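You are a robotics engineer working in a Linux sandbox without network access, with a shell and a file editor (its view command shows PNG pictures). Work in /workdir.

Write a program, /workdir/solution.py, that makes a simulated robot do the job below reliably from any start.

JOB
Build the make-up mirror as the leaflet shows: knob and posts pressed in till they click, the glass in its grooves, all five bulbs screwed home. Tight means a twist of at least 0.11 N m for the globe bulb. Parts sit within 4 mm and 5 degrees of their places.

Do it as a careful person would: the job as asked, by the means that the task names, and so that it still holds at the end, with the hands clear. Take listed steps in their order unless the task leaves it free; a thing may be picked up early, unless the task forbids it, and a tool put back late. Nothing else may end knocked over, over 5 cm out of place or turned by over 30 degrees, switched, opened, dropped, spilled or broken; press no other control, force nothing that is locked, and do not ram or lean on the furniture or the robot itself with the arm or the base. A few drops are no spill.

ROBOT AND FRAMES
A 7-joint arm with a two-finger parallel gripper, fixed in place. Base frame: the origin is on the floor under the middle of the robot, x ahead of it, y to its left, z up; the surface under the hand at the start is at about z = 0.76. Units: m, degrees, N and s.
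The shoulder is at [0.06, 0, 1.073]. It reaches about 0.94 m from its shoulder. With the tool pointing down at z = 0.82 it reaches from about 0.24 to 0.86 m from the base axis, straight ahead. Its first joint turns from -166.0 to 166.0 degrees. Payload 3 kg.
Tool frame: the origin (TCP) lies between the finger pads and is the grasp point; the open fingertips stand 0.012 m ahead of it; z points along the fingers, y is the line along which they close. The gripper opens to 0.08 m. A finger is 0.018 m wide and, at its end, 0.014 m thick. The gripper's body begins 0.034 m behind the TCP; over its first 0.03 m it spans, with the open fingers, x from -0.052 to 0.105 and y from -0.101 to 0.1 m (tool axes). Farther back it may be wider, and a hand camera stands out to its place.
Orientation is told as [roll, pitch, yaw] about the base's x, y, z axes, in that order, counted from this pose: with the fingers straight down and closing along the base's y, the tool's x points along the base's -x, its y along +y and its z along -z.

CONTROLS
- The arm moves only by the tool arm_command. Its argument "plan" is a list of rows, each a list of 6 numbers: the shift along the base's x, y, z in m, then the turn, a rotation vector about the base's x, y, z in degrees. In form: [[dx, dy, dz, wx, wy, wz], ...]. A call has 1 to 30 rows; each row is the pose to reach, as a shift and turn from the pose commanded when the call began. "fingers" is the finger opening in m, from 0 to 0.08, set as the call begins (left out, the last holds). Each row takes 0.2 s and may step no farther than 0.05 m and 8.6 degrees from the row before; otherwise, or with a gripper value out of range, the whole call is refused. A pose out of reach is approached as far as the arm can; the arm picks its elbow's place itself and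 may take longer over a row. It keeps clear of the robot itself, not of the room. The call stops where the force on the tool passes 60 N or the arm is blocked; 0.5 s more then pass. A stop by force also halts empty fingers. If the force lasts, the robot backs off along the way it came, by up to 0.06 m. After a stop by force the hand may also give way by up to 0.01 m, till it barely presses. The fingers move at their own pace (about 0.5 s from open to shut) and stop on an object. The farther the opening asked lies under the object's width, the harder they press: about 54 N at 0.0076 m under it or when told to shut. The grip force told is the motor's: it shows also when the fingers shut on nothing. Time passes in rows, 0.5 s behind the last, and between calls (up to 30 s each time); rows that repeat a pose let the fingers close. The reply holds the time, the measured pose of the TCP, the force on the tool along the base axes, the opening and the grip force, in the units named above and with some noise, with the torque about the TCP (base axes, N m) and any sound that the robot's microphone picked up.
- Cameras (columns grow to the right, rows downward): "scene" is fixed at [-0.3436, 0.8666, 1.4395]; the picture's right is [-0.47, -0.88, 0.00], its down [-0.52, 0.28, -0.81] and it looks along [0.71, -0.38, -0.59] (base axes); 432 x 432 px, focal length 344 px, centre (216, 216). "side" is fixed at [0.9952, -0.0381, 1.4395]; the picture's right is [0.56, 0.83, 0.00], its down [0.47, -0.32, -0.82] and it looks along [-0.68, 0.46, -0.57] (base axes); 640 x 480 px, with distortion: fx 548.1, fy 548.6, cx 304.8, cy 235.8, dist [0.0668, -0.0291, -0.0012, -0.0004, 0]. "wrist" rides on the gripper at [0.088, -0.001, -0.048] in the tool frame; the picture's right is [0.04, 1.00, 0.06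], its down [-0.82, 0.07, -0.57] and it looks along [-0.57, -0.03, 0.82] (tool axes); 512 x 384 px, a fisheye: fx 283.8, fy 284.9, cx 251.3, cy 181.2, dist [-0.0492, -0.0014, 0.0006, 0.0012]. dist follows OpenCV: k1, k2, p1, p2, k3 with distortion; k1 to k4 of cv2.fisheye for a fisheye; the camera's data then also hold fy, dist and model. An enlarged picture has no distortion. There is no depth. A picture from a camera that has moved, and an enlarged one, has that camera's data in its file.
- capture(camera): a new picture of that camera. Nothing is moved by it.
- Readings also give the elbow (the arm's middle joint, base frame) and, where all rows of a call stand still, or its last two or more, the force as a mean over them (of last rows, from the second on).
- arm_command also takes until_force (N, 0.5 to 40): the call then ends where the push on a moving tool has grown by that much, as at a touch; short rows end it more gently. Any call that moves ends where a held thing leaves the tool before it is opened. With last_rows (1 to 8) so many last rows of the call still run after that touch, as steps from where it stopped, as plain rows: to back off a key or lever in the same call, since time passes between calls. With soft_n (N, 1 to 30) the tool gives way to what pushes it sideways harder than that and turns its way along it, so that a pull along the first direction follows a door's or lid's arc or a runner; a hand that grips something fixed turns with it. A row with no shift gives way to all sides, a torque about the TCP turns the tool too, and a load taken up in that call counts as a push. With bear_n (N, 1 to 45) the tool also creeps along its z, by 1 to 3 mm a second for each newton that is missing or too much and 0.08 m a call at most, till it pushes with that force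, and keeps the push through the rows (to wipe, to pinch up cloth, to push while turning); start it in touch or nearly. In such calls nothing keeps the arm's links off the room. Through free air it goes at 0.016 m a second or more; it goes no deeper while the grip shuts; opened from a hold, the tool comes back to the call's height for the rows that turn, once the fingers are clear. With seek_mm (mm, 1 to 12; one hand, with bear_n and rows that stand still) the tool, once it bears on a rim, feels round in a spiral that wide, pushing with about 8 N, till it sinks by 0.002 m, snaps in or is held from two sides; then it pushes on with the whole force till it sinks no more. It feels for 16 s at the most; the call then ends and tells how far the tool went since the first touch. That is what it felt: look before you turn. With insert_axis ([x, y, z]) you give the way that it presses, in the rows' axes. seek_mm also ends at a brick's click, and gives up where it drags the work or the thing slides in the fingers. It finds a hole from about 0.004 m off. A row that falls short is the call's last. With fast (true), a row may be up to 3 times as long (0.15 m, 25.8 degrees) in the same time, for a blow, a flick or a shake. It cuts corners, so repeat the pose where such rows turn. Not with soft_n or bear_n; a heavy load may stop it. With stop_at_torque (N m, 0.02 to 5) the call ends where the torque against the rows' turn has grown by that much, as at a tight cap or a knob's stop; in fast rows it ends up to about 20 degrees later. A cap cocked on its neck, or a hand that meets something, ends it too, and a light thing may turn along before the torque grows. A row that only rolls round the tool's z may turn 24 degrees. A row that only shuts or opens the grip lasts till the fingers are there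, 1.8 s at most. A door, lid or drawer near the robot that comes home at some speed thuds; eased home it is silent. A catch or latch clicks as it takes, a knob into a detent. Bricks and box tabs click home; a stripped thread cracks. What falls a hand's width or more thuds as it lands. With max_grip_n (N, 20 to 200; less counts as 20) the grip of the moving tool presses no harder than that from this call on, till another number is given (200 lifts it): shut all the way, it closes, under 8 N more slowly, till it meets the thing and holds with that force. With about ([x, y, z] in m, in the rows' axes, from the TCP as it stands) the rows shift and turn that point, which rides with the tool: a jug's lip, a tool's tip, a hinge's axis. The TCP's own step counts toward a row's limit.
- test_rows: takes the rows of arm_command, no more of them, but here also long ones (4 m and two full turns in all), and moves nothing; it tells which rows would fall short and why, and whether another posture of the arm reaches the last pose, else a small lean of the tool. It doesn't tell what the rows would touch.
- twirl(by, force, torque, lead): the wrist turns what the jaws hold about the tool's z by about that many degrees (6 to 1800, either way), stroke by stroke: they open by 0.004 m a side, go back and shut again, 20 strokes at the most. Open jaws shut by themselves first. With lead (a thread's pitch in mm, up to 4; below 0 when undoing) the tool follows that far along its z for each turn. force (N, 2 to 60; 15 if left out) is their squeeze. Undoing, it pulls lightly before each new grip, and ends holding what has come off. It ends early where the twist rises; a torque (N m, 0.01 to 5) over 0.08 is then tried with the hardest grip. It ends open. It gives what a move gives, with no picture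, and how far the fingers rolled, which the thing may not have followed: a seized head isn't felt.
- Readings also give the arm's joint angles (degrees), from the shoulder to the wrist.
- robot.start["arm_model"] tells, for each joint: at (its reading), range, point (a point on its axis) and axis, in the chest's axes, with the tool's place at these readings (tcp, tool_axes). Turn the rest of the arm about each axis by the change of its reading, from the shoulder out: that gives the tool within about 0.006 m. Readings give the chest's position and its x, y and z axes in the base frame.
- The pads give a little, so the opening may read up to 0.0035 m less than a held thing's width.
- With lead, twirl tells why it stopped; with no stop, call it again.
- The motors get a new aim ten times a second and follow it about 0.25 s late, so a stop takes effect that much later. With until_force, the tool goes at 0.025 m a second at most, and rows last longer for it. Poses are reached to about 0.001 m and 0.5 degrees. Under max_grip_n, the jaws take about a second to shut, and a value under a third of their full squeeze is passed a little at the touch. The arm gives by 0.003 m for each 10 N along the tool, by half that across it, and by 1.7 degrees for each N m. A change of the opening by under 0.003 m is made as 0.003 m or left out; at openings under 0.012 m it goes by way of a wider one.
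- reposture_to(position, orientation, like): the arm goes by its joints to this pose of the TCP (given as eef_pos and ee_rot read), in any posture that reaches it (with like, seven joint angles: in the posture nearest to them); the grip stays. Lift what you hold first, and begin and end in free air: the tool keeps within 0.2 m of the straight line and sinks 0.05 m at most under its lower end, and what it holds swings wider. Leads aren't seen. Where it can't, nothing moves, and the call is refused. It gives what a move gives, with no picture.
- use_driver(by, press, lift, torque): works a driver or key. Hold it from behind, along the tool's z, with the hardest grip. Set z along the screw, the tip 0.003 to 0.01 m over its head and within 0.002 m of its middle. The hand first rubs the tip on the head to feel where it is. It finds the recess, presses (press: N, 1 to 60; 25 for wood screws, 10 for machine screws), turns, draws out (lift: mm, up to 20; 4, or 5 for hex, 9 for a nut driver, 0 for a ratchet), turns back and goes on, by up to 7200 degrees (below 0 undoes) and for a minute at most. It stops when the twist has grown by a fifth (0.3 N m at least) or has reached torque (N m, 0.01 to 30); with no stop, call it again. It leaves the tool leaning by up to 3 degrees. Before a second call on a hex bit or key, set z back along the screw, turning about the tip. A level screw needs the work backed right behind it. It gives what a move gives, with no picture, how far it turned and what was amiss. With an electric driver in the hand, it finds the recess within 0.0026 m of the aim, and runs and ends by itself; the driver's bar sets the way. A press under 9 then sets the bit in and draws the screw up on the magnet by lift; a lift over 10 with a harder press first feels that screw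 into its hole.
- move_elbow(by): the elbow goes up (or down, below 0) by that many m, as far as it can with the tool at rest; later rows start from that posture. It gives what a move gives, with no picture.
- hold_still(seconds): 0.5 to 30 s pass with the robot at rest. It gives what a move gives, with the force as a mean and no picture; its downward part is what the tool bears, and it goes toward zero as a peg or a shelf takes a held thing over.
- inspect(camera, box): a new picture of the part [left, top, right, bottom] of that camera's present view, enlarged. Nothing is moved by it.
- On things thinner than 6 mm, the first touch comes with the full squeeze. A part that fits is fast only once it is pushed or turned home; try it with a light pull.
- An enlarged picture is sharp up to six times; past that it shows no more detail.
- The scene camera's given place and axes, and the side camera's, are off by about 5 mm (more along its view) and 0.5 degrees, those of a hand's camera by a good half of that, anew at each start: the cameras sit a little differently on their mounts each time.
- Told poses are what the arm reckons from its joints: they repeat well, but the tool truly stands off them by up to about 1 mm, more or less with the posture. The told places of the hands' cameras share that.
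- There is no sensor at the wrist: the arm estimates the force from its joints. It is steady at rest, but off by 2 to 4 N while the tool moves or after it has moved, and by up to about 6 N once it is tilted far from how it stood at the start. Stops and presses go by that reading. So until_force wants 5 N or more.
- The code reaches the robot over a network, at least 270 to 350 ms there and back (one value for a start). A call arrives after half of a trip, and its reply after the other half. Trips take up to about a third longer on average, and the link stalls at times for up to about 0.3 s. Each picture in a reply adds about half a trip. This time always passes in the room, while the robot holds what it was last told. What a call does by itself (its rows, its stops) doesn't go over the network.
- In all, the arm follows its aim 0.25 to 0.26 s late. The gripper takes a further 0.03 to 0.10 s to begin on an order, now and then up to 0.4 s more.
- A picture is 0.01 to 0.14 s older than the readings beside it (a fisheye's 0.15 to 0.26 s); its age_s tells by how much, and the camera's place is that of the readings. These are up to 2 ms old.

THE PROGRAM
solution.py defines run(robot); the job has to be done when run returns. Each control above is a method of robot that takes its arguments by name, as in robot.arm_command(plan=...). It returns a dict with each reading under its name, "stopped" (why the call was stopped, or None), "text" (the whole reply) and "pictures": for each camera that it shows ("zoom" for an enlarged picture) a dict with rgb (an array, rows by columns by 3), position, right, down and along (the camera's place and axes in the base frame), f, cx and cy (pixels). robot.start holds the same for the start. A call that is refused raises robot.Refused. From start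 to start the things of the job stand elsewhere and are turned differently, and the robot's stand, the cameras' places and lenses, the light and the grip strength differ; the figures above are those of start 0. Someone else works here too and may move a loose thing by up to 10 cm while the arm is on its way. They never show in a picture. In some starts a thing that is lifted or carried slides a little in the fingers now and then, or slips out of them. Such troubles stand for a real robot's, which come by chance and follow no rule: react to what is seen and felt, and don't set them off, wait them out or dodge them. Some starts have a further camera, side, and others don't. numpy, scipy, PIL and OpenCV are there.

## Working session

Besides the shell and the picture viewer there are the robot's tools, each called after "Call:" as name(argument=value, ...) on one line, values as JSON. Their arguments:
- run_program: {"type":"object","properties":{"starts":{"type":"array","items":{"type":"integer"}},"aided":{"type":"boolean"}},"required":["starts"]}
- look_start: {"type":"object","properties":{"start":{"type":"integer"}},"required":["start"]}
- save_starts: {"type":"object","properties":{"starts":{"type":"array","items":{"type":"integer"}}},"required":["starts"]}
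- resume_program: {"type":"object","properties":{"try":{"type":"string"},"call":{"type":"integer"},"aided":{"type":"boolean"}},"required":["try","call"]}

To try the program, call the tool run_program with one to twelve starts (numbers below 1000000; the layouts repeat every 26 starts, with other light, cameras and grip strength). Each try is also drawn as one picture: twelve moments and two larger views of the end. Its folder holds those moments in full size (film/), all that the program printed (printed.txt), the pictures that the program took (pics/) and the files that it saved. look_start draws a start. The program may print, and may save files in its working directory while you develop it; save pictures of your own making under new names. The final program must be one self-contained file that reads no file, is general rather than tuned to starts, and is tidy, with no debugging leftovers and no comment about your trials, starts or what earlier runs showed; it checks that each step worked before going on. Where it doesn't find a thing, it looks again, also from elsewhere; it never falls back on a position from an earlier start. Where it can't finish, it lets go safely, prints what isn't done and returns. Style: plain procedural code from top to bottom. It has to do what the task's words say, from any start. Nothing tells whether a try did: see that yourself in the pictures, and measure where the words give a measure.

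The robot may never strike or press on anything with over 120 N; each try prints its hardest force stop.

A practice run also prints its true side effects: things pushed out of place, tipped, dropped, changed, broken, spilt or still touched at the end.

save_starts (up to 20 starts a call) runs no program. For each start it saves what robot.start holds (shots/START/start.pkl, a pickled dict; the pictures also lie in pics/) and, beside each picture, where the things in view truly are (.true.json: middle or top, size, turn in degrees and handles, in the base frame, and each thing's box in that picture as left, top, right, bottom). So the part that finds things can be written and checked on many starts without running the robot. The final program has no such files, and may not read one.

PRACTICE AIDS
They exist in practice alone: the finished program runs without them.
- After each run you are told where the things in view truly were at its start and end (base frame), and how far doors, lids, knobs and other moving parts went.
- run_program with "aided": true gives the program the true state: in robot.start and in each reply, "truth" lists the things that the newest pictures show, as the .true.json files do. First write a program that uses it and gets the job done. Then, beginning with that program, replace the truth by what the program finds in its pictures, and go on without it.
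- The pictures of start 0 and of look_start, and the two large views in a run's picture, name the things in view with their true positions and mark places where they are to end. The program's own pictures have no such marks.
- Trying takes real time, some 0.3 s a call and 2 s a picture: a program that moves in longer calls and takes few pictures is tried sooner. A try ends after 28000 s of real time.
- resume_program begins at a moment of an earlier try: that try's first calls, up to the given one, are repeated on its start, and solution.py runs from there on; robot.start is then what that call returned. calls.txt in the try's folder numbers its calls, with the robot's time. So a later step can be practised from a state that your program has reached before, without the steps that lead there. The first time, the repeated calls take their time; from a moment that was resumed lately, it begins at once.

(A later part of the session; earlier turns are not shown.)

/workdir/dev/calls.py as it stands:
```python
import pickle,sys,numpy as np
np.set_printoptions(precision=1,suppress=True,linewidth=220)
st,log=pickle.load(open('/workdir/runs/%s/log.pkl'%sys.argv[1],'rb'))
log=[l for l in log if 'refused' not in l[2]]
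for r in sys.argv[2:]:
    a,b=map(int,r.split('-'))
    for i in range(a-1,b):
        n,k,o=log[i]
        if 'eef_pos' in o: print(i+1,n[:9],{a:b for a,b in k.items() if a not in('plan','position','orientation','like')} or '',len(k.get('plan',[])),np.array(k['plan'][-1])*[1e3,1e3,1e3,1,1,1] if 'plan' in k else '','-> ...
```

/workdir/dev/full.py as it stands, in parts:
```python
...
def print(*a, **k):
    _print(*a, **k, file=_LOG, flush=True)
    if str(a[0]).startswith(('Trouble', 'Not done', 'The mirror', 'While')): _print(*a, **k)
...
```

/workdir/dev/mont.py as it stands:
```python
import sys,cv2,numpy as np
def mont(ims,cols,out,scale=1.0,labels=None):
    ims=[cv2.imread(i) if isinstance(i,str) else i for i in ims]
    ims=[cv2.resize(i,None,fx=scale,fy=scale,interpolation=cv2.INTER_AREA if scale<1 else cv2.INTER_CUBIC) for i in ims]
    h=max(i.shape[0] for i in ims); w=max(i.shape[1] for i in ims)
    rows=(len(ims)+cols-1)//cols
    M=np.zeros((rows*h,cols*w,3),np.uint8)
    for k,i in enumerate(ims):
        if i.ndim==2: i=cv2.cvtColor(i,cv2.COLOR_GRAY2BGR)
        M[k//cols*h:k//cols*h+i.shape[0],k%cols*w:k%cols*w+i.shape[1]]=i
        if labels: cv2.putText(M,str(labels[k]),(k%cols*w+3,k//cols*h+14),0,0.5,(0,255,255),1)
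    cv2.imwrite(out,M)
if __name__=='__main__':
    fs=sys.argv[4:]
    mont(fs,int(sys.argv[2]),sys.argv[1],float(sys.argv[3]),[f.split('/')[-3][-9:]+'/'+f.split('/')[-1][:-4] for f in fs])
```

```bash
cd /workdir; python dev/calls.py 044_start260011 336-362 | cut -c1-250; cd runs/044_start260011; python ../../dev/mont.py /workdir/tmp/m.jpg 2 0.6 f038_rail_83.jpg f041_rail_73.jpg f043_rail_74.jpg f044_rail_29.jpg
```

```text
337 arm_comma  3 [ -4.2  -0.1 -77.3   9.9  -2.   -0.1] -> [ 248.1  632.1 1009.6] [0.0, -9.9, 77.3] F [-0.2, 0.7, 2.4] J [ 68  18   6 107  -2  46  -3]   
341 arm_comma  6 [  0.    0.7 -16.7   0.4   0.6  -0.4] -> [247.8 633.3 992.2] [1.0, -10.2, 76.6] F [0.9, -0.5, 1.3] J [ 67  19   6 108  -1  43  -3]   
342 arm_comma {'until_force': 6} 8 [  0.   -0.3 -10.6   0.   -0.    0. ] -> [247.8 633.  985.8] [1.0, -10.2, 76.6] F [-0.8, 1.6, 0.7] J [ 67  20   6 108  -1  42  -3]  stopped in row 8: the force on the tool changed by as much as was aske 
343 arm_comma  3 [-0.3 -1.5  6.8  0.1 -0.1  0.1] -> [247.9 631.6 992. ] [1.1, -10.8, 76.6] F [0.9, 0.7, -0.9] J [ 67  19   7 109   0  42  -3]   
344 arm_comma {'until_force': 6} 8 [ -0.4  -0.1 -10.5  -0.1  -0.    0. ] -> [247.2 631.8 985.8] [0.8, -10.6, 76.7] F [-0.1, -0.6, 1.5] J [ 67  19   7 109  -1  42  -3]  stopped in row 8: the force on the tool changed by as much as was aske 
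345 arm_comma  3 [ 0.9  2.6  6.8 -0.2  0.1  0.1] -> [248.  634.  991.9] [1.2, -9.9, 77.1] F [-0.2, -0.5, -2.4] J [ 67  19   7 108  -1  44  -4]   
346 arm_comma {'until_force': 6} 7 [  0.1   0.4 -10.5   0.1  -0.1  -0.1] -> [248.1 634.2 985.6] [1.1, -10.4, 76.6] F [-0.2, 0.8, 0.3] J [ 67  20   7 108  -1  42  -3]  stopped in row 7: the force on the tool changed by as much as was aske 
347 arm_comma  3 [-1.8 -0.9  7.  -0.1 -0.2  0.1] -> [246.6 633.4 991.8] [0.7, -10.3, 77.2] F [-0.4, 0.4, -2.2] J [ 67  19   7 108  -1  43  -3]   
348 arm_comma {'until_force': 6} 7 [ -0.2  -0.1 -10.4   0.    0.1  -0.1] -> [246.4 633.6 985.6] [0.6, -10.2, 77.2] F [0.6, 0.2, 1.8] J [ 67  20   7 108  -2  42  -3]  stopped in row 7: the force on the tool changed by as much as was aske 
349 arm_comma  3 [ 2.9 -1.   7.   0.2  0.2 -0.4] -> [248.8 632.8 993.1] [0.9, -10.4, 76.7] F [-2.7, 0.9, -1.0] J [ 67  19   7 108  -1  43  -3]   
350 arm_comma {'until_force': 6} 8 [  0.4  -0.1 -10.8  -0.    0.    0. ] -> [248.5 632.9 985.9] [0.7, -10.2, 76.7] F [-1.0, 1.6, 0.0] J [ 67  20   7 108  -2  42  -3]  stopped in row 8: the force on the tool changed by as much as was aske 
351 arm_comma  3 [-1.4 -2.8  6.7  0.2  0.1  0.1] -> [248.  629.6 992.2] [1.1, -10.4, 76.6] F [0.6, -0.3, -0.5] J [ 66  18   7 109  -1  42  -3]   
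352 arm_comma {'until_force': 6} 8 [ -0.7   0.4 -10.6  -0.   -0.1   0. ] -> [246.9 631.  986.4] [0.5, -10.4, 76.8] F [-2.5, 3.0, -0.1] J [ 67  19   7 109  -2  42  -2]  stopped in row 8: the force on the tool changed by as much as was aske 
353 arm_comma  3 [1.6 4.9 6.2 0.  0.4 0. ] -> [249.  633.6 991.4] [1.5, -10.4, 76.4] F [-1.6, 0.2, -1.5] J [ 66  19   8 108   0  43  -3]   
354 arm_comma {'until_force': 6} 7 [-0.8  3.4 -9.5 -0.2 -0.6  0.2] -> [249.4 635.7 985.7] [1.3, -10.3, 76.5] F [1.2, -2.8, -3.1] J [ 66  20   8 108  -1  42  -3]  stopped in row 7: the force on the tool changed by as much as was aske 
355 hold_stil {'seconds': 1} 0  -> [248.9 636.1 985.6] [0.8, -10.3, 76.6] F [1.3, -5.8, -2.2] J [ 66  20   7 108  -2  42  -2]   
356 arm_comma {'until_force': 8} 11 [ 0.  0. 20.  0.  0.  0.] -> [ 248.7  637.3 1006.5] [1.0, -10.8, 76.5] F [0.2, 1.6, -1.2] J [ 66  19   8 107  -1  44  -3]   
357 reposture  0  -> [ 248.7  637.2 1006.1] [1.0, -10.7, 76.6] F [1.0, -0.6, -1.4] J [ 72  18   2 107   2  44  -4]   
358 arm_comma  6 [  1.7  -1.7  80.1 -10.9  -0.9  25.1] -> [ 249.8  635.2 1086.6] [0.0, 0.2, 101.8] F [-1.1, 0.0, -2.9] J [ 69  20   5  89  -2  71 -27]   
362 hold_stil {'seconds': 1} 0  -> [ 249.9  635.2 1086.6] [0.0, 0.2, 101.7] F [-1.0, -0.2, -2.7] J [ 69  20   5  89  -2  71 -27]   Traceback (most recent call last):
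  File "/workdir/runs/044_start260011/../../dev/mont.py", line 15, in <module>
    mont(fs,int(sys.argv[2]),sys.argv[1],float(sys.argv[3]),[f.split('/')[-3][-9:]+'/'+f.split('/')[-1][:-4] for f in fs])
                                                             ~~~~~~~~~~~~^^^^
IndexError: list index out of range
```

View /workdir/tmp/m.jpg

```text
The path /workdir/tmp/m.jpg does not exist. Please provide a valid path.
```

```bash
cd /workdir; R=runs/044_start260011; python dev/mont.py tmp/m.jpg 2 0.6 $R/f038_rail_83.jpg $R/f041_rail_73.jpg $R/f043_rail_74.jpg $R/f044_rail_29.jpg; python -c "
from PIL import Image
print(Image.open('tmp/m.jpg').size)"
```

```text
(1844, 614)
```

View /workdir/tmp/m.jpg

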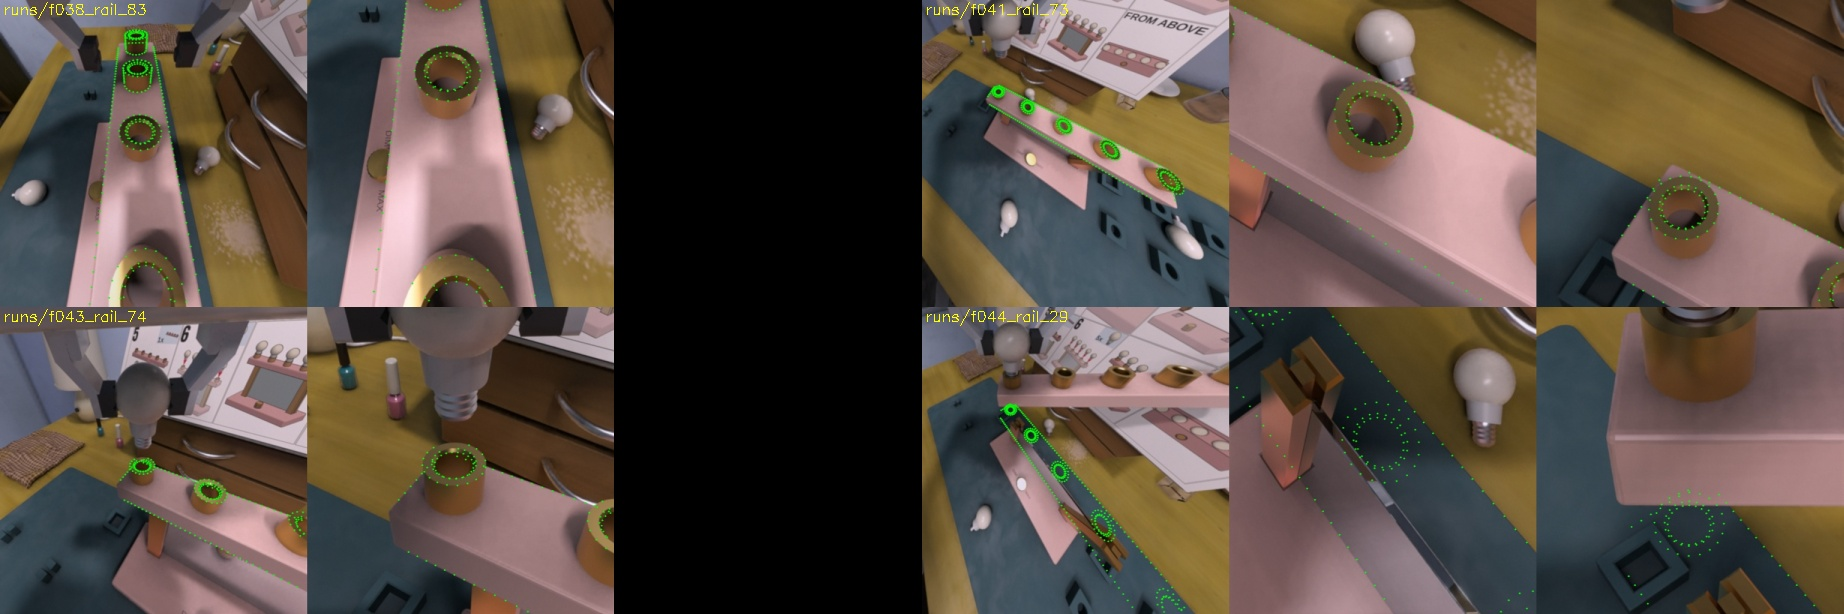

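```bash
cd /workdir; python - <<'E'
import glob,re,numpy as np
G=[]
for f in sorted(glob.glob('runs/0[2-4]*/dev.txt')):
    L=open(f).read().split('\n')
    for i,l in enumerate(L):
        m=re.match(r'\s+felt \((.*?)\) \((\S+) (\S+) (\S+) \|',l)
        if m:
            G.append((float(m.group(4)),m.group(1),f))
g=np.array([x[0] for x in G]); print(len(g)); print(np.histogram(g,np.arange(-2,9,0.5)))
for x in G:
    if x[0]>3.0 or x[1]!='0, 0': print(x)
E
sed -n 1,140p src/d_parts.py
```

```text
373
(array([ 0,  0,  5, 56, 75, 79, 65, 33, 14,  7,  7, 10,  5,  2,  4,  1,  2,
        1,  0,  0,  0]), array([-2. , -1.5, -1. , -0.5,  0. ,  0.5,  1. ,  1.5,  2. ,  2.5,  3. ,
        3.5,  4. ,  4.5,  5. ,  5.5,  6. ,  6.5,  7. ,  7.5,  8. ,  8.5]))
(4.8, '0, 0', 'runs/027_start12/dev.txt')
(6.1, '0, 1.5', 'runs/027_start12/dev.txt')
(1.9, '0, -1.5', 'runs/027_start12/dev.txt')
(26.0, '0, 0', 'runs/027_start9/dev.txt')
(26.1, '0, 1.5', 'runs/027_start9/dev.txt')
(26.4, '0, -1.5', 'runs/027_start9/dev.txt')
(26.4, '1.5, 0', 'runs/027_start9/dev.txt')
(26.4, '-1.5, 0', 'runs/027_start9/dev.txt')
(25.8, '0, 3', 'runs/027_start9/dev.txt')
(26.1, '0, -3', 'runs/027_start9/dev.txt')
(3.2, '0, 0', 'runs/030_start14/dev.txt')
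(4.1, '0, 0', 'runs/035_start20/dev.txt')
(2.6, '0, 1.5', 'runs/035_start20/dev.txt')
(3.7, '0, 0', 'runs/035_start21/dev.txt')
(1.4, '0, 1.5', 'runs/035_start21/dev.txt')
(5.0, '0, 0', 'runs/043_start53/dev.txt')
(5.5, '0, 1.5', 'runs/043_start53/dev.txt')
(2.7, '0, -1.5', 'runs/043_start53/dev.txt')
(5.4, '0, 0', 'runs/043_start53/dev.txt')
(6.7, '0, 1.5', 'runs/043_start53/dev.txt')
(2.5, '0, -1.5', 'runs/043_start53/dev.txt')
(3.7, '0, 0', 'runs/043_start56/dev.txt')
(4.0, '0, 1.5', 'runs/043_start56/dev.txt')
(1.3, '0, -1.5', 'runs/043_start56/dev.txt')
(4.1, '0, 0', 'runs/043_start67/dev.txt')
(4.3, '0, 1.5', 'runs/043_start67/dev.txt')
(6.4, '0, -1.5', 'runs/043_start67/dev.txt')
(5.0, '1.5, 0', 'runs/043_start67/dev.txt')
(5.1, '-1.5, 0', 'runs/043_start67/dev.txt')
(0.9, '0, 3', 'runs/043_start67/dev.txt')
(3.4, '0, 0', 'runs/044_start1060/dev.txt')
(3.9, '0, 1.5', 'runs/044_start1060/dev.txt')
(0.9, '0, -1.5', 'runs/044_start1060/dev.txt')
(3.3, '0, 0', 'runs/044_start130001/dev.txt')
(3.8, '0, 0', 'runs/044_start260011/dev.txt')
(3.8, '0, 1.5', 'runs/044_start260011/dev.txt')
(3.6, '0, -1.5', 'runs/044_start260011/dev.txt')
(3.6, '1.5, 0', 'runs/044_start260011/dev.txt')
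(3.9, '-1.5, 0', 'runs/044_start260011/dev.txt')
(4.4, '0, 3', 'runs/044_start260011/dev.txt')
(3.7, '0, -3', 'runs/044_start260011/dev.txt')
(3.5, '0, 0', 'runs/044_start78013/dev.txt')
(4.9, '0, 1.5', 'runs/044_start78013/dev.txt')
(0.1, '0, -1.5', 'runs/044_start78013/dev.txt')
# ------------------------------------------------------------------ drawings of the parts
# A drawing lists the edges that show from an eye's place: rows of a point and a direction.

BOARD = np.array([387.5, 151.0, 6.0])      # half length, half width, height
BASE = np.array([122.7, 51.0, 28.7])
POST = np.array([9.5, 11.45, 155.0])
GLASS = np.array([84.85, 1.9, 120.0])
RAIL = np.array([130.2, 19.86, 21.3])
KNOB = np.array([12.3, 12.3, 18.3])
HOLES = np.array([[-89.7, 20.9, BASE[2]], [89.7, 20.9, BASE[2]]])
SHAFT = np.array([0, -30.1, BASE[2] + 11.45])
SOCKETS = np.array([[56.56 * k, 0, 36.2] for k in range(-2, 3)])
GLOBE = 16.95                              # its radius; a bulb is drawn round its middle
THREAD, PITCH = 5.9, 2.6                   # how far a bulb is screwed down in all, and in one turn
SEATS = {'knob': [[*SHAFT[:2], BASE[2]]], 'post': HOLES - 20.7 * EZ, 'glass': [HOLES.mean(0)],
         'rail': [[0, 20.9, 151.9]], 'bulb': SOCKETS + [0, 20.9, 151.9 + 30.5]}  # on the base
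POCKETS = np.array([[-175, 81, 0], [175, 81, 0]])  # on the board, for the posts
BULB_HOLDERS = [(180, 0), (255, 0), (331, 0), (255, 81), (331, 81)]
HOLDERS = ([([x, y, 7.2], [15, 15, 7.2]) for x, y in BULB_HOLDERS]  # middle, half sizes
           + [(pocket + 6 * EZ, [19, 21, 6]) for pocket in POCKETS]
           + [([x, -38, 11], [7.5, 12.5, 11]) for x in (-331, -218)])
CLIPS = np.array([-274.3, -38, 0])         # the middle between the two that are for the glass


def line(start, end, spacing):
    start, way = np.array(start, float), np.subtract(end, start)
    count = max(2, round(length(way) / spacing))
    shares = (np.arange(count)[:, None] + 0.5) / count
    return np.hstack([start + shares * way, np.tile(unit(way), (count, 1))])


def rectangle(middle, half_x, half_y, spacing, inset=0.5):
    sides = [(half_y * EY, (half_x - inset) * EX), (half_x * EX, (half_y - inset) * EY)]
    return np.vstack([line(middle + sign * out - along, middle + sign * out + along, spacing)
                      for out, along in sides for sign in (-1, 1)])


def ring(middle, radius, count, axis=EZ):
    first = unit(np.cross(axis, [0.6, 0.8, 0.013]))
    angles = np.arange(count)[:, None] * 2 * np.pi / count
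    out = np.cos(angles) * first + np.sin(angles) * np.cross(axis, first)
    return np.hstack([middle + radius * out, np.cross(axis, out)])


def ball(eye, middle, radius, count):
    share = min(radius / length(eye - middle), 0.9)
    return ring(middle + (eye - middle) * share ** 2, radius * np.sqrt(1 - share ** 2), count,
                unit(eye - middle))


def drum(eye, foot, foot_radius, height, top_radius, count):
    """The outline of an upright cylinder or cone."""
    side, top = unit(np.cross(EZ, eye - foot + 1e-6)), foot + height * EZ
    edges = [line(foot + sign * foot_radius * side, top + sign * top_radius * side, 1.5)
             for sign in (-1, 1)]
    for middle, radius, end in ((foot, foot_radius, -1), (top, top_radius, 1)):
        rim = ring(middle, radius, count)
        near = ((rim[:, :3] - middle) * (eye - rim[:, :3])).sum(1) > 0
        edges.append(rim[near != (end * (eye - middle)[2] > 0)])
    return np.vstack(edges)


def block(eye, size, rounding, spacing):
    """The outline of a block with rounded edges."""
    edges = rectangle(0 * EZ, size[0] - rounding, size[1] - rounding, spacing, 3)
    out = np.abs(edges[:, [4, 3, 5]]) * np.sign(edges[:, :3])
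    near = ((eye - edges[:, :3]) * out).sum(1) > rounding
    edges[:, 2] = np.where(near, rounding, size[2] - rounding)
    grazed = unit(np.cross(edges[:, 3:], edges[:, :3] - eye))
    edges[:, :3] += rounding * grazed * np.sign((grazed * out).sum(1, keepdims=True))
    return edges


def board_edges(eye):
    return rectangle(-1.3 * EZ, *BOARD[:2], 8, 25)


def base_edges(eye):
    """Its outline, the two holes for the posts and the shaft for the knob."""
    holes = [rectangle(hole - deep * EZ, 10.88 - less, 12.8 - less, 2)
             for hole in HOLES for deep, less in ((0, 0), (1.33, 1.14))]
    return np.vstack([block(eye, BASE, 3.5, 4), *holes, ring(SHAFT, 1.9, 8),
                      ring(SHAFT - 1.13 * EZ, 2.8, 12)])


def clips_edges(eye):
    return np.vstack([rectangle(middle, 7.05, 4.7, 1.5, 1)
                      for middle in grid([-56.55, 56.55], [-7.65, 7.65], [22]).reshape(-1, 3)])


def knob_edges(eye):
    body = drum(eye, 0 * EZ, 12.1, 16.2, 12.1, 40)
    from_above = eye[2] > 1.7 * length(eye[:2])
    return np.vstack([ring(KNOB[2] * EZ, 10.85, 40), body[from_above | (body[:, 2] < 16)]])


def post_edges(eye):
    """An H-shaped bar with a bevelled top."""
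    half_x, half_y, top = POST
    edges = [rectangle(np.array([0, sign * 7.14, top - deep]), half_x - less, 4.31 - less, 1.5)
             for sign in (-1, 1) for deep, less in ((0, 1.6), (2.63, 0))]
    for x, y in grid([-half_x, half_x], [-half_y, -2.83, 2.83, half_y]).reshape(-1, 2):
        if (eye[0] - x) * x > 0 or (abs(y) == half_y and (eye[1] - y) * y > 0):
            edges.append(line([x, y, 24], [x, y, top - 3], 6))
    return np.vstack(edges)


def post_end(eye, height, less=0.0):
    """The edges round one end of a post that lie on the eye's side."""
    rim = np.vstack([rectangle(middle, POST[0] - less, 4.31 - less, 0.7, 1)
                     for middle in np.array([[0, -7.14, height], [0, 7.14, height]])])
    outer = np.sign(rim[:, :2]) * (np.abs(rim[:, :2]) > POST[:2] - less - 0.1)
    return rim[outer @ eye[:2] > 20]


def held_post_edges(eye):
    return np.vstack([post_edges(eye), post_end(eye, 0)])


def fallen_post_edges(eye):
    sides = post_edges(eye)
    return np.vstack([sides[sides[:, 5] > 0.9], post_end(eye, 0), post_end(eye, POST[2] - 2.63),
                      post_end(eye, POST[2], 1.6)])


def moved_edges(drawing, pose, eye):
    edges = drawing((eye - pose[0]) @ pose[1])
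    return np.hstack([pose[0] + edges[:, :3] @ pose[1].T, edges[:, 3:] @ pose[1].T])


def glass_edges(eye):
    """A thin plate, standing on a long side."""
    half_x, half_y, top = GLASS
    near_x, near_y = np.sign(eye[:2]) * GLASS[:2]
    if abs(eye[1]) < 10 and length(eye) < 400:  # edge on: three corners, both sides of the bevels
        edges = [line([x * 0.998, -1.2, z], [x * 0.998, 1.2, z], 0.15)
                 for x, z in ((near_x, 0.2), (near_x, top - 0.2), (-near_x, top - 0.2))]
        for y, less in ((-1.83, 0.3), (-1.5, 0), (1.5, 0), (1.83, 0.3)):
            corner = [near_x * (1 - less / half_x), y, top - less]
            edges += [line([-near_x, y, corner[2]], corner, 6), line([corner[0], y, 0], corner, 6)]
```

```bash
cd /workdir; for r in 5224 26016 130001; do echo "=== $r"; grep -n "rail fast" runs/044_start$r/dev.txt | head -1; awk '/rail fast/{p=1} p' runs/044_start$r/dev.txt | grep -v "twirl 108\|locate\|grasp\|gripped\|in hand" | cut -c1-170 | grep -B14 -A3 "mirror is not" | head -60; done
```

```text
=== 5224
67:== rail fast: call 274, t 598, real 1661
== bulb 4 held: call 432, t 1119, real 2251
   seat: rail (0.5 0.2 -0.1 | 0.0 -0.0 -0.1) 0.78
   rail (0.7 0.2 -0.4 | -0.0 -0.0 -0.0) 0.72
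   felt (0, 0) (-0.0 -0.0 0.8 | 0.2 0.1 -0.0) [1.2 1.  4.3]
   seat: rail (-0.7 0.0 0.1 | 0.0 -0.0 -0.1) 0.80
   offset bulb 4 (0.1 0.0 1.6 | 0.0 -0.1 -0.0) 0.89 
== bulb 4 in socket: call 455, t 1159, real 2295
   twirl 6 0.135 z 993.2 [ 0.2 -0.8  0.3] None 6.0 -21.1 w 51 t 1302 
   twirl 6 0.135 z 993.2 [-0.8 -0.5  0.4]  to the torque asked for 0.0 -15.8 w 51 t 1315 
   rail (-0.3 -1.0 -0.1 | -0.0 0.0 0.7) 0.15
   offset bulb 4 (-0.4 -0.2 0.3 | 0.6 0.2 -0.0) 0.78 
== bulb 4 fast: call 489, t 1318, real 2458
== bulb 5 held: call 502, t 1352, real 2489
   seat: rail (-0.4 0.3 0.0 | -0.0 -0.0 -0.2) 0.15
Trouble: the mirror is not where it was
== TROUBLE: call 509, t 1361, real 2502
   mirror (-7.0 1.7 0.0 | -0.0 0.0 -18.6) 0.43
b0.60 /0.36 == survey: call 557, t 1434, real 2601
--
   felt (0, 0) (0.2 0.1 1.6 | 0.1 0.2 0.1) [ 1.5 -2.6  5.4]
   seat: rail (0.6 0.6 -0.1 | 0.0 -0.0 -0.4) 0.76
   offset bulb 5 (0.1 -0.1 1.8 | -0.2 0.2 -0.0) 0.87 
== bulb 5 in socket: call 583, t 1495, real 2658
   twirl 6 0.135 z 993.2 [1.1 0.7 0.8] None 6.0 -13.7 w 52 t 1638 
   twirl 6 0.135 z 993.2 [ 1.1 -0.2  0.7]  to the torque asked for 0.0 -8.6 w 52 t 1650 
   rail (1.2 14.1 -0.1 | -0.0 -0.0 -13.6) 0.54
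   offset bulb 5 (0.0 0.4 0.3 | 0.5 0.5 0.0) 0.86 
== bulb 5 fast: call 617, t 1652, real 2835
== bulb 3 held: call 632, t 1697, real 2874
   seat: rail (-1.3 -6.1 -0.1 | -0.0 0.0 -3.1) 0.51
   rail (-0.5 -0.7 -0.7 | -0.0 -0.0 0.4) 0.31
   felt (0, 0) (-0.4 0.3 2.2 | 0.2 0.4 0.1) [ 1.6  1.5 -0.7]
   seat: rail (-3.3 0.3 -0.0 | 0.0 -0.0 0.1) 0.14
Trouble: the mirror is not where it was
== TROUBLE: call 653, t 1732, real 2917
   mirror (-2.1 21.0 0.0 | -0.0 0.0 -9.9) 0.40
== survey: call 701, t 1804, real 2983
=== 26016
78:== rail fast: call 304, t 674, real 1731
   felt (0, 0) (-0.3 0.1 0.3 | 0.0 -0.1 0.1) [3.3 0.3 4.6]
   seat: rail (1.1 0.2 0.0 | 0.0 -0.0 -0.1) 0.87
   offset bulb 3 (0.1 0.2 0.9 | -0.8 0.3 0.0) 0.94 
== bulb 3 in socket: call 565, t 1461, real 2563
   twirl 6 0.135 z 978.0 [ 0.8 -1.7  0.3] None 6.0 -16.1 w 52 t 1582 
   twirl 6 0.135 z 978.0 [ 1.1 -0.3  2.1] None 6.0 -10.3 w 52 t 1588 
   twirl 6 0.135 z 978.0 [ 2.1 -2.9  1.2]  to the torque asked for 0.0 -6.1 w 52 t 1602 
   rail (-0.1 0.2 0.0 | -0.0 0.0 -0.1) 0.16
   offset bulb 3 (0.6 -0.2 0.6 | 0.4 0.4 0.0) 0.87 
== bulb 3 fast: call 594, t 1604, real 2712
Trouble: the fingers met something beside the bulb
== TROUBLE: call 607, t 1634, real 2741
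== bulb 4 held: call 623, t 1673, real 2776
   seat: rail (0.3 -0.0 0.0 | -0.0 -0.0 -0.1) 0.29
Trouble: the mirror is not where it was
== TROUBLE: call 631, t 1687, real 2794
   mirror (-2.8 19.7 0.0 | -0.0 -0.0 -18.5) 0.49
== survey: call 680, t 1766, real 2898
=== 130001
78:== rail fast: call 318, t 774, real 2589
   offset bulb 1 (-0.0 1.6 1.4 | -0.5 0.1 -0.0) 0.81 
== bulb 1 in socket: call 358, t 863, real 2687
   twirl 6 0.135 z 983.2 [ 1.8  1.6 -1.3] None 6.0 -88.4 w 51 t 1011 
   twirl 6 0.135 z 983.2 [ 1.2  1.7 -0.5] None 6.0 -82.8 w 51 t 1016 
   twirl 6 0.135 z 983.4 [ 2.2  2.8 -1.2]  to the torque asked for 0.0 -79.1 w 51 t 1029 
   rail (1.1 -1.6 -0.2 | -0.0 0.0 -1.3) 0.76
   offset bulb 1 (0.7 0.3 0.3 | -0.4 0.7 -0.0) 0.87 
== bulb 1 fast: call 393, t 1031, real 2858
== bulb 4 held: call 415, t 1100, real 2913
   seat: rail (0.5 -0.7 -0.3 | -0.0 0.0 0.0) 0.67
   reposture refused [   0.5   62.    81.4  103.2   68.1  -20.7 -126.1] [  10.11   42.52   60.82   97.02  109.27   -2.41 -149.23]
   rail (-0.8 0.9 -1.5 | 0.0 -0.0 0.1) 0.73
   felt (0, 0) (0.8 0.5 2.5 | -0.1 -0.0 0.0) [ 2.1  3.1 -2.1]
   seat: rail (-3.5 -7.0 -0.0 | 0.0 0.0 0.7) 0.27
Trouble: the mirror is not where it was
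== TROUBLE: call 445, t 1149, real 2967
   mirror (-14.7 -12.8 0.0 | -0.0 -0.0 -4.8) 0.44
b0.59 b0.55 b0.54 /0.26 == survey: call 490, t 1222, real 3045
```

```bash
cd /workdir; sed -n 140,270p src/d_parts.py
```

```text
            edges += [line([-near_x, y, corner[2]], corner, 6), line([corner[0], y, 0], corner, 6)]
        return np.vstack(edges)
    edges = [rectangle(top * EZ, half_x, half_y, 4),
             line([-half_x, near_y, 0], [half_x, near_y, 0], 6)]
    for x, y in grid([-half_x, half_x], [-half_y, half_y]).reshape(-1, 2):
        if (eye[0] - x) * x > 0 or y == near_y:
            edges.append(line([x, y, 0], [x, y, top], 4))
    return np.vstack(edges)


def rail_edges(eye):
    """Its outline, its sockets and the globes of the bulbs that are screwed home."""
    globes = [KIT['fitted'][name] - SEATS['rail'][0] for name in KIT['fast'] if 'bulb' in name]
    edges = [block(eye, RAIL, 2.9, 4)]
    edges += [ball(eye, globe - THREAD * EZ, GLOBE - 0.1, 40) for globe in globes]
    for socket in SOCKETS:
        steep = unit(eye - socket)[2]
        if steep > 0.25:
            edges += [ring(socket - deep * EZ, radius, 20)
                      for deep, radius in ((0, 10.83), (0, 7.6), (1.05, 6.74))]
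        if steep < 0.6:
            edges.append(drum(eye, socket - 14.9 * EZ, 10.83, 14.9, 10.83, 20))
    return np.vstack(edges)


def globe_edges(eye):
    return ball(eye, 0 * EZ, GLOBE - 0.1, 60)


def bulb_edges(eye):
    """The globe, the neck and the cap, as far as they do not hide each other."""
    globe, tip, rim = globe_edges(eye), ball(eye, -32.2 * EZ, 6.07, 32), ring(-24.8 * EZ, 9.0, 48)
    neck, cap = drum(eye, -24.8 * EZ, 9.0, 10.5, 9.96, 4), drum(eye, -33 * EZ, 6.0, 8, 6.0, 4)
    side, slope = unit(np.cross(EZ, eye)), (eye[2] + 24.8) / length(eye[:2])
    bare = cap[:, 2] < -24.8 - 6.7 * slope
    clear = (rim[:, :2] @ eye[:2] > 0) | ((slope < -0.05) & (np.abs(rim[:, :3] @ side) > 6.6))
    stem = np.vstack([neck[neck[:, 5] > 0.5], rim[clear], cap[bare & (cap[:, 5] > 0.5)],
                      tip[tip[:, 2] < -32.2]])
    way = unit(stem[:, :3] - eye)
    behind = (np.linalg.norm(np.cross(way, eye), axis=1) < GLOBE + 0.3) & (stem[:, :3] @ eye < 0)
    covered = (np.abs(globe[:, :3] @ side) < 10) & (globe[:, 2] < -11)
    return np.vstack([globe[~covered], stem[~behind]])


DRAWINGS = {'base': base_edges, 'knob': knob_edges, 'post': post_edges, 'glass': glass_edges,
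            'rail': rail_edges, 'bulb': bulb_edges, 'clips': clips_edges}
SIZES = {'base': BASE, 'knob': KNOB, 'post': POST, 'glass': GLASS, 'rail': RAIL}


def kind_of(name):
    return name.split()[0]


def box_of(name, pose):
    """A part as a box: middle, axes and half sizes."""
    if kind_of(name) == 'bulb':
        return on_part(pose, -11 * EZ), pose[1], np.array([13, 13, 27]) * MM
    half = SIZES[kind_of(name)] * [1, 1, 0.5]
    return on_part(pose, half[2] * EZ), pose[1], half * KIT['scale'] * MM


def seat_at(point):
    return on_part(PLACE['base'], point), PLACE['base'][1]


def vacant(kind):
    """The seats for a kind of part that are still empty, as points of the base's drawing."""
    return [point for point in np.array(SEATS[kind])
            if not any(np.allclose(point, taken) for taken in KIT['fitted'].values())]


def next_step():
    return next((kind for kind in SEATS if vacant(kind)), None)


def note_fitted(name, point):
    PLACE[name], KIT['fitted'][name] = seat_at(point), point


def loose_parts(kind=''):
    return [name for name in PARTS
            if name.startswith(kind) and name in PLACE and name not in KIT['fitted']]


def is_lying(name):
    return tilt_of(PLACE[name][1][:, 2]) > 30


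def is_fallen_post(name):
    return kind_of(name) == 'post' and is_lying(name)


def drawing_of(name):
    if is_fallen_post(name):
        return fallen_post_edges
    if kind_of(name) == 'post' and name == ARM['held']:
        return held_post_edges
    return DRAWINGS[kind_of(name)]


def screens_but(*names):
    return [box_of(name, pose) for name, pose in PLACE.items()
            if name not in ('board', ARM['held'], *names)]


def box_skin(middle, half, spacing=4):
    points = grid(*(np.linspace(-h, h, int(2 * h / spacing) + 2) for h in half)).reshape(-1, 3)
    return middle + points[(np.abs(points) == half)[:, :2].any(1) | (points[:, 2] == half[2])]


def round_skin(middle, heights, radii):
    return np.vstack([ring(middle + z * EZ, np.interp(z, heights, radii), 20)[:, :3]
                      for z in np.linspace(heights[0], heights[-1], 2 + int(np.ptp(heights) / 3))])


@functools.cache
def skin_of(kind):
    """Points all over a part's surface."""
    if kind == 'board':
        holders = [box_skin(*holder) for holder in HOLDERS]
        return np.vstack([rectangle(-EZ, *BOARD[:2], 6)[:, :3], *holders])
    if kind == 'bulb':
        return round_skin(0 * EZ, [-38, -26, -25, -14, -9, -3, 3, 9, 14, 17],
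                          [6, 6, 9, 10, 14.4, 16.8, 16.8, 14.4, 9.6, 3])
    if kind == 'knob':
        return round_skin(0 * EZ, [0, KNOB[2]], KNOB[:2])
    half = SIZES[kind] * [1, 1, 0.5]
    skin = [box_skin(half[2] * EZ, half, 5 if kind == 'rail' else 7)]
    if kind == 'rail':
        skin += [round_skin(socket, [-6, 0], [11, 11]) for socket in SOCKETS]
    return np.vstack(skin)
```

```bash
cd /workdir; awk '/bulb 4 in socket/{p=1} p' runs/044_start5224/dev.txt | grep "twirl\|==\|rail" | cut -c1-170 | head -70; python dev/calls.py 044_start5224 478-490 | cut -c1-260
```

```text
== bulb 4 in socket: call 455, t 1159, real 2295
   twirl 108 0.06 z 999.2 [-0.5  0.9 -1.7] None 108.0 0.2 w 51 t 1167 
   twirl 108 0.06 z 998.6 [ 0.   0.5 -1.1] None 108.0 3.5 w 51 t 1180 
   twirl 108 0.06 z 998.2 [0.9 1.2 0.5] None 108.0 4.4 w 52 t 1194 
   twirl 108 0.06 z 996.9 [0.4 0.1 2. ] None 108.0 4.7 w 52 t 1208 
   twirl 108 0.06 z 996.5 [-1.1 -0.2  1.2] None 108.0 4.8 w 52 t 1222 
   twirl 108 0.06 z 995.7 [0.9 0.2 0.7] None 108.0 5.2 w 51 t 1235 
   twirl 108 0.06 z 995.0 [-0.8  0.3  1.7] None 108.0 5.5 w 52 t 1249 
   twirl 108 0.06 z 994.0 [-2.   2.3  1. ] None 108.0 5.5 w 52 t 1263 
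   twirl 108 0.06 z 993.4 [-0.8 -0.8  0.2] None 108.0 5.9 w 52 t 1277 
   twirl 108 0.06 z 993.2 [-0.5 -0.6  1.4]  to the torque asked for 64.0 -26.7 w 51 t 1297 
   twirl 6 0.135 z 993.2 [ 0.2 -0.8  0.3] None 6.0 -21.1 w 51 t 1302 
   twirl 6 0.135 z 993.2 [-0.8 -0.5  0.4]  to the torque asked for 0.0 -15.8 w 51 t 1315 
   rail (-0.3 -1.0 -0.1 | -0.0 0.0 0.7) 0.15
== bulb 4 fast: call 489, t 1318, real 2458
== bulb 5 held: call 502, t 1352, real 2489
   seat: rail (-0.4 0.3 0.0 | -0.0 -0.0 -0.2) 0.15
== TROUBLE: call 509, t 1361, real 2502
b0.60 /0.36 == survey: call 557, t 1434, real 2601
== bulb 5 held: call 557, t 1434, real 2601
   seat: rail (0.0 -0.4 -0.1 | 0.0 0.0 0.3) 0.78
   rail (-0.3 -0.1 -0.3 | -0.0 -0.0 0.0) 0.74
   seat: rail (0.6 0.6 -0.1 | 0.0 -0.0 -0.4) 0.76
== bulb 5 in socket: call 583, t 1495, real 2658
   twirl 108 0.06 z 999.5 [0.2 2.5 0.2] None 108.0 16.6 w 51 t 1503 
   twirl 108 0.06 z 998.9 [0.1 0.  0.4] None 108.0 16.5 w 52 t 1517 
   twirl 108 0.06 z 998.3 [0.9 0.6 1.1] None 108.0 17.0 w 51 t 1530 
   twirl 108 0.06 z 997.1 [0.1 0.  0.8] None 108.0 17.3 w 52 t 1544 
   twirl 108 0.06 z 997.1 [-0.1  1.   1.3] None 108.0 17.6 w 52 t 1558 
   twirl 108 0.06 z 995.6 [0.4 0.5 0.6] None 108.0 18.1 w 52 t 1571 
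   twirl 108 0.06 z 994.8 [-0.6  1.1  0.6] None 108.0 17.5 w 52 t 1585 
   twirl 108 0.06 z 994.8 [0.7 0.4 1. ] None 108.0 18.2 w 52 t 1599 
   twirl 108 0.06 z 993.3 [-0.3  1.4 -0.2] None 108.0 17.9 w 51 t 1612 
   twirl 108 0.06 z 993.2 [0.4 0.7 1.4]  to the torque asked for 64.0 -19.4 w 51 t 1633 
   twirl 6 0.135 z 993.2 [1.1 0.7 0.8] None 6.0 -13.7 w 52 t 1638 
   twirl 6 0.135 z 993.2 [ 1.1 -0.2  0.7]  to the torque asked for 0.0 -8.6 w 52 t 1650 
   rail (1.2 14.1 -0.1 | -0.0 -0.0 -13.6) 0.54
== bulb 5 fast: call 617, t 1652, real 2835
== bulb 3 held: call 632, t 1697, real 2874
   seat: rail (-1.3 -6.1 -0.1 | -0.0 0.0 -3.1) 0.51
   rail (-0.5 -0.7 -0.7 | -0.0 -0.0 0.4) 0.31
   seat: rail (-3.3 0.3 -0.0 | 0.0 -0.0 0.1) 0.14
== TROUBLE: call 653, t 1732, real 2917
== survey: call 701, t 1804, real 2983
   seat: rail (0.4 -0.7 0.0 | 0.0 -0.0 -0.4) 0.74
== bulb 3 in socket: call 713, t 1836, real 3005
   twirl 108 0.06 z 999.0 [-2.6 -0.6 -0.1] None 108.0 25.5 w 52 t 1844 
   twirl 108 0.06 z 999.3 [0.1 0.3 1.9] None 108.0 25.6 w 51 t 1857 
   twirl 108 0.06 z 997.4 [-0.3  2.   0.1] None 108.0 25.1 w 51 t 1871 
   twirl 108 0.06 z 998.0 [-1.7  0.7  1. ] None 108.0 25.7 w 52 t 1885 
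   twirl 108 0.06 z 996.6 [-0.6  1.  -0.4] None 108.0 25.4 w 52 t 1898 
   twirl 108 0.06 z 995.5 [ 0.8 -0.6  1.8] None 108.0 25.8 w 51 t 1912 
   twirl 108 0.06 z 995.0 [0.4 0.3 1.4] None 108.0 25.3 w 51 t 1926 
   twirl 108 0.06 z 993.4 [-0.3  0.   0.1] None 108.0 24.0 w 51 t 1948 
   twirl 108 0.06 z 993.4 [-0.8  1.1 -0.7] None 108.0 25.9 w 52 t 1960 
   twirl 108 0.06 z 993.1 [ 0.6  0.  -0.9]  to the torque asked for 64.0 -18.8 w 52 t 1980 
   twirl 6 0.135 z 993.0 [ 0.3  0.  -0.6] None 6.0 -13.2 w 51 t 1986 
   twirl 6 0.135 z 993.0 [-0.3  0.1 -0.4]  to the torque asked for 0.0 -8.4 w 51 t 1998 
   rail (1.0 12.2 -0.1 | -0.0 -0.0 -6.6) 0.53
== bulb 3 fast: call 746, t 2000, real 3185
== end: call 751, t 2013, real 3191
478 arm_comma  20 [  0.2  -0.1   0.    0.    0.  107.2] -> [319.4 555.6 994. ] [0.1, 0.0, 172.2] F [-0.7, 0.5, 0.3] J [ 29  20  40 109 -15  56 -97]   
479 arm_comma  1 [-0.2 -0.1  0.   0.  -0.   0.8] -> [319.5 555.6 994.1] [0.1, 0.0, 173.1] F [-0.4, 0.7, 0.0] J [ 28  20  40 109 -15  56 -98]   
480 twirl {'by': 108, 'force': 12, 'torque': 0.06, 'lead': 2.6} 0  -> [317.9 555.7 993.4] [-0.1, 0.0, 65.1] F [-0.8, -0.8, 0.2] J [ 41  17  26 110  -9  55   6]   
481 arm_comma  20 [  0.8  -0.4  -0.1  -0.1   0.1 107.4] -> [318.8 555.5 993.7] [0.0, 0.1, 172.6] F [0.1, 0.6, 2.1] J [ 28  20  40 110 -15  56 -97]   
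482 arm_comma  1 [-0.  -0.1 -0.1  0.   0.   0.7] -> [318.7 555.6 993.7] [0.0, 0.1, 173.1] F [0.2, 0.8, 1.9] J [ 28  20  40 110 -15  56 -98]   
483 twirl {'by': 108, 'force': 12, 'torque': 0.06, 'lead': 2.6} 0  -> [318.5 555.4 993.2] [0.2, -0.1, 98.6] F [-0.5, -0.6, 1.4] J [ 37  18  30 110 -10  55 -27]  the twist at the wrist rose to the torque asked for 
484 twirl {'by': 6, 'force': 12, 'torque': 0.135, 'lead': 2.6} 0  -> [318.6 555.3 993.2] [0.2, -0.2, 92.8] F [0.2, -0.8, 0.3] J [ 38  18  30 110 -10  55 -21]   
485 twirl {'by': 6, 'force': 12, 'torque': 0.135, 'lead': 2.6} 0  -> [318.9 555.5 993.2] [0.1, -0.2, 87.4] F [-0.8, -0.5, 0.4] J [ 38  18  29 110 -10  55 -16]  the twist at the wrist rose to the torque asked for 
486 arm_comma  8 [ 0.1 -0.2 70.   0.   0.   0. ] -> [ 319.1  554.6 1063.2] [0.1, -0.2, 87.4] F [0.3, -0.1, -1.2] J [ 37  13  30 105  -7  64 -18]   
490 arm_comma {'fingers': 0.08, 'max_grip_n': 200} 1 [0. 0. 0. 0. 0. 0.] -> [ 319.1  554.6 1063. ] [0.1, -0.2, 87.4] F [0.4, -0.1, -1.2] J [ 37  13  30 105  -7  64 -18]   
```

```bash
cd /workdir; cat > tmp/sp.py <<'E'
import glob,re,numpy as np,collections
rows=[]
for f in sorted(glob.glob('runs/0(3[45]|4[234])*/dev.txt'.replace('(3[45]|4[234])','[34][2345]'))):
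    L=open(f).read().split('\n')
    tw=[]
    for i,l in enumerate(L):
        m=re.match(r'\s+twirl (\d+) (\S+) z (\S+) \[.*\] (.*) (\S+) (\S+) w',l)
        if m: tw.append((int(m.group(1)),float(m.group(5)),float(m.group(6)),'torque' in m.group(4))); continue
        m=re.match(r'\s+rail \(.*\| \S+ \S+ (\S+)\) (\S+)',l)
        if m and tw:
            big=[t for t in tw if t[0]>50]; small=[t for t in tw if t[0]<50]
            if len(big)>1: rows.append((f[5:-8],len(big),big[-1][1],big[-1][2]-(big[-2][2]-103),len(small),float(m.group(1)),float(m.group(2))))
            tw=[]
print(len(rows))
by=collections.defaultdict(list)
for r in rows: by[r[2]].append(r)
for k in sorted(by):
    v=by[k]; print(k,len(v),'true roll',np.round(np.percentile([r[3] for r in v],[0,50,100])),'n6',collections.Counter(r[4] for r in v).most_common(),'spin',np.round(np.percentile([r[5] for r in v],[0,25,50,100]),1),'low match',sum(r[6]<0.55 for r in v))
for r in rows:
    if r[6]<0.55 or r[5]<-9: print(r)
E
python tmp/sp.py
```

```text
250
2.0 15 true roll [ 5.  7. 13.] n6 [(3, 8), (2, 7)] spin [-5.7 -3.8 -3.1 -0.1] low match 0
3.0 3 true roll [ 5.  5. 10.] n6 [(3, 3)] spin [-5.6 -5.1 -4.6 -2.3] low match 0
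11.0 2 true roll [17. 21. 26.] n6 [(3, 2)] spin [-5.3 -4.  -2.7 -0.1] low match 0
12.0 20 true roll [12. 24. 28.] n6 [(2, 13), (3, 7)] spin [-5.8 -2.2 -0.2  0.4] low match 0
21.0 3 true roll [27. 31. 32.] n6 [(3, 3)] spin [-6.4 -6.1 -5.8 -5. ] low match 0
22.0 17 true roll [23. 28. 32.] n6 [(3, 16), (2, 1)] spin [-6.  -5.3 -4.9 -0.5] low match 3
23.0 1 true roll [28. 28. 28.] n6 [(2, 1)] spin [-2.2 -2.2 -2.2 -2.2] low match 0
32.0 4 true roll [10. 15. 16.] n6 [(2, 3), (3, 1)] spin [-2.3 -0.6  0.   0.2] low match 0
41.0 2 true roll [ 9. 10. 11.] n6 [(2, 1), (3, 1)] spin [-0.4 -0.4 -0.4 -0.3] low match 0
42.0 58 true roll [ 4.  9. 22.] n6 [(3, 41), (2, 17)] spin [-5.8 -3.1 -0.3  0.6] low match 0
48.0 2 true roll [11. 13. 15.] n6 [(2, 2)] spin [-0.3 -0.2 -0.2 -0.1] low match 0
63.0 4 true roll [61. 89. 98.] n6 [(2, 4)] spin [-0.1  0.1  0.2  0.3] low match 0
64.0 103 true roll [ 58.  83. 103.] n6 [(3, 59), (2, 42), (4, 1), (1, 1)] spin [-13.6  -5.2  -2.9   0.7] low match 4
65.0 11 true roll [ 72.  86. 105.] n6 [(2, 9), (3, 2)] spin [-5.7 -4.2  0.1  0.3] low match 0
70.0 1 true roll [70. 70. 70.] n6 [(4, 1)] spin [-3.6 -3.6 -3.6 -3.6] low match 0
71.0 1 true roll [73. 73. 73.] n6 [(3, 1)] spin [-3.9 -3.9 -3.9 -3.9] low match 0
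83.0 1 true roll [87. 87. 87.] n6 [(4, 1)] spin [0. 0. 0. 0.] low match 0
96.0 2 true roll [ 97.  99. 101.] n6 [(4, 1), (3, 1)] spin [-2.2 -1.6 -1.   0.2] low match 0
('035_start20', 10, 22.0, 26.700000000000003, 3, -3.6, 0.54)
('044_start1060', 10, 22.0, 24.5, 3, -5.8, 0.49)
('044_start26016', 8, 64.0, 76.9, 3, -0.1, 0.16)
('044_start2623', 9, 22.0, 22.599999999999994, 3, -4.1, 0.54)
('044_start5224', 10, 64.0, 70.39999999999999, 2, 0.7, 0.15)
('044_start5224', 10, 64.0, 65.69999999999999, 2, -13.6, 0.54)
('044_start5224', 10, 64.0, 58.3, 2, -6.6, 0.53)
```

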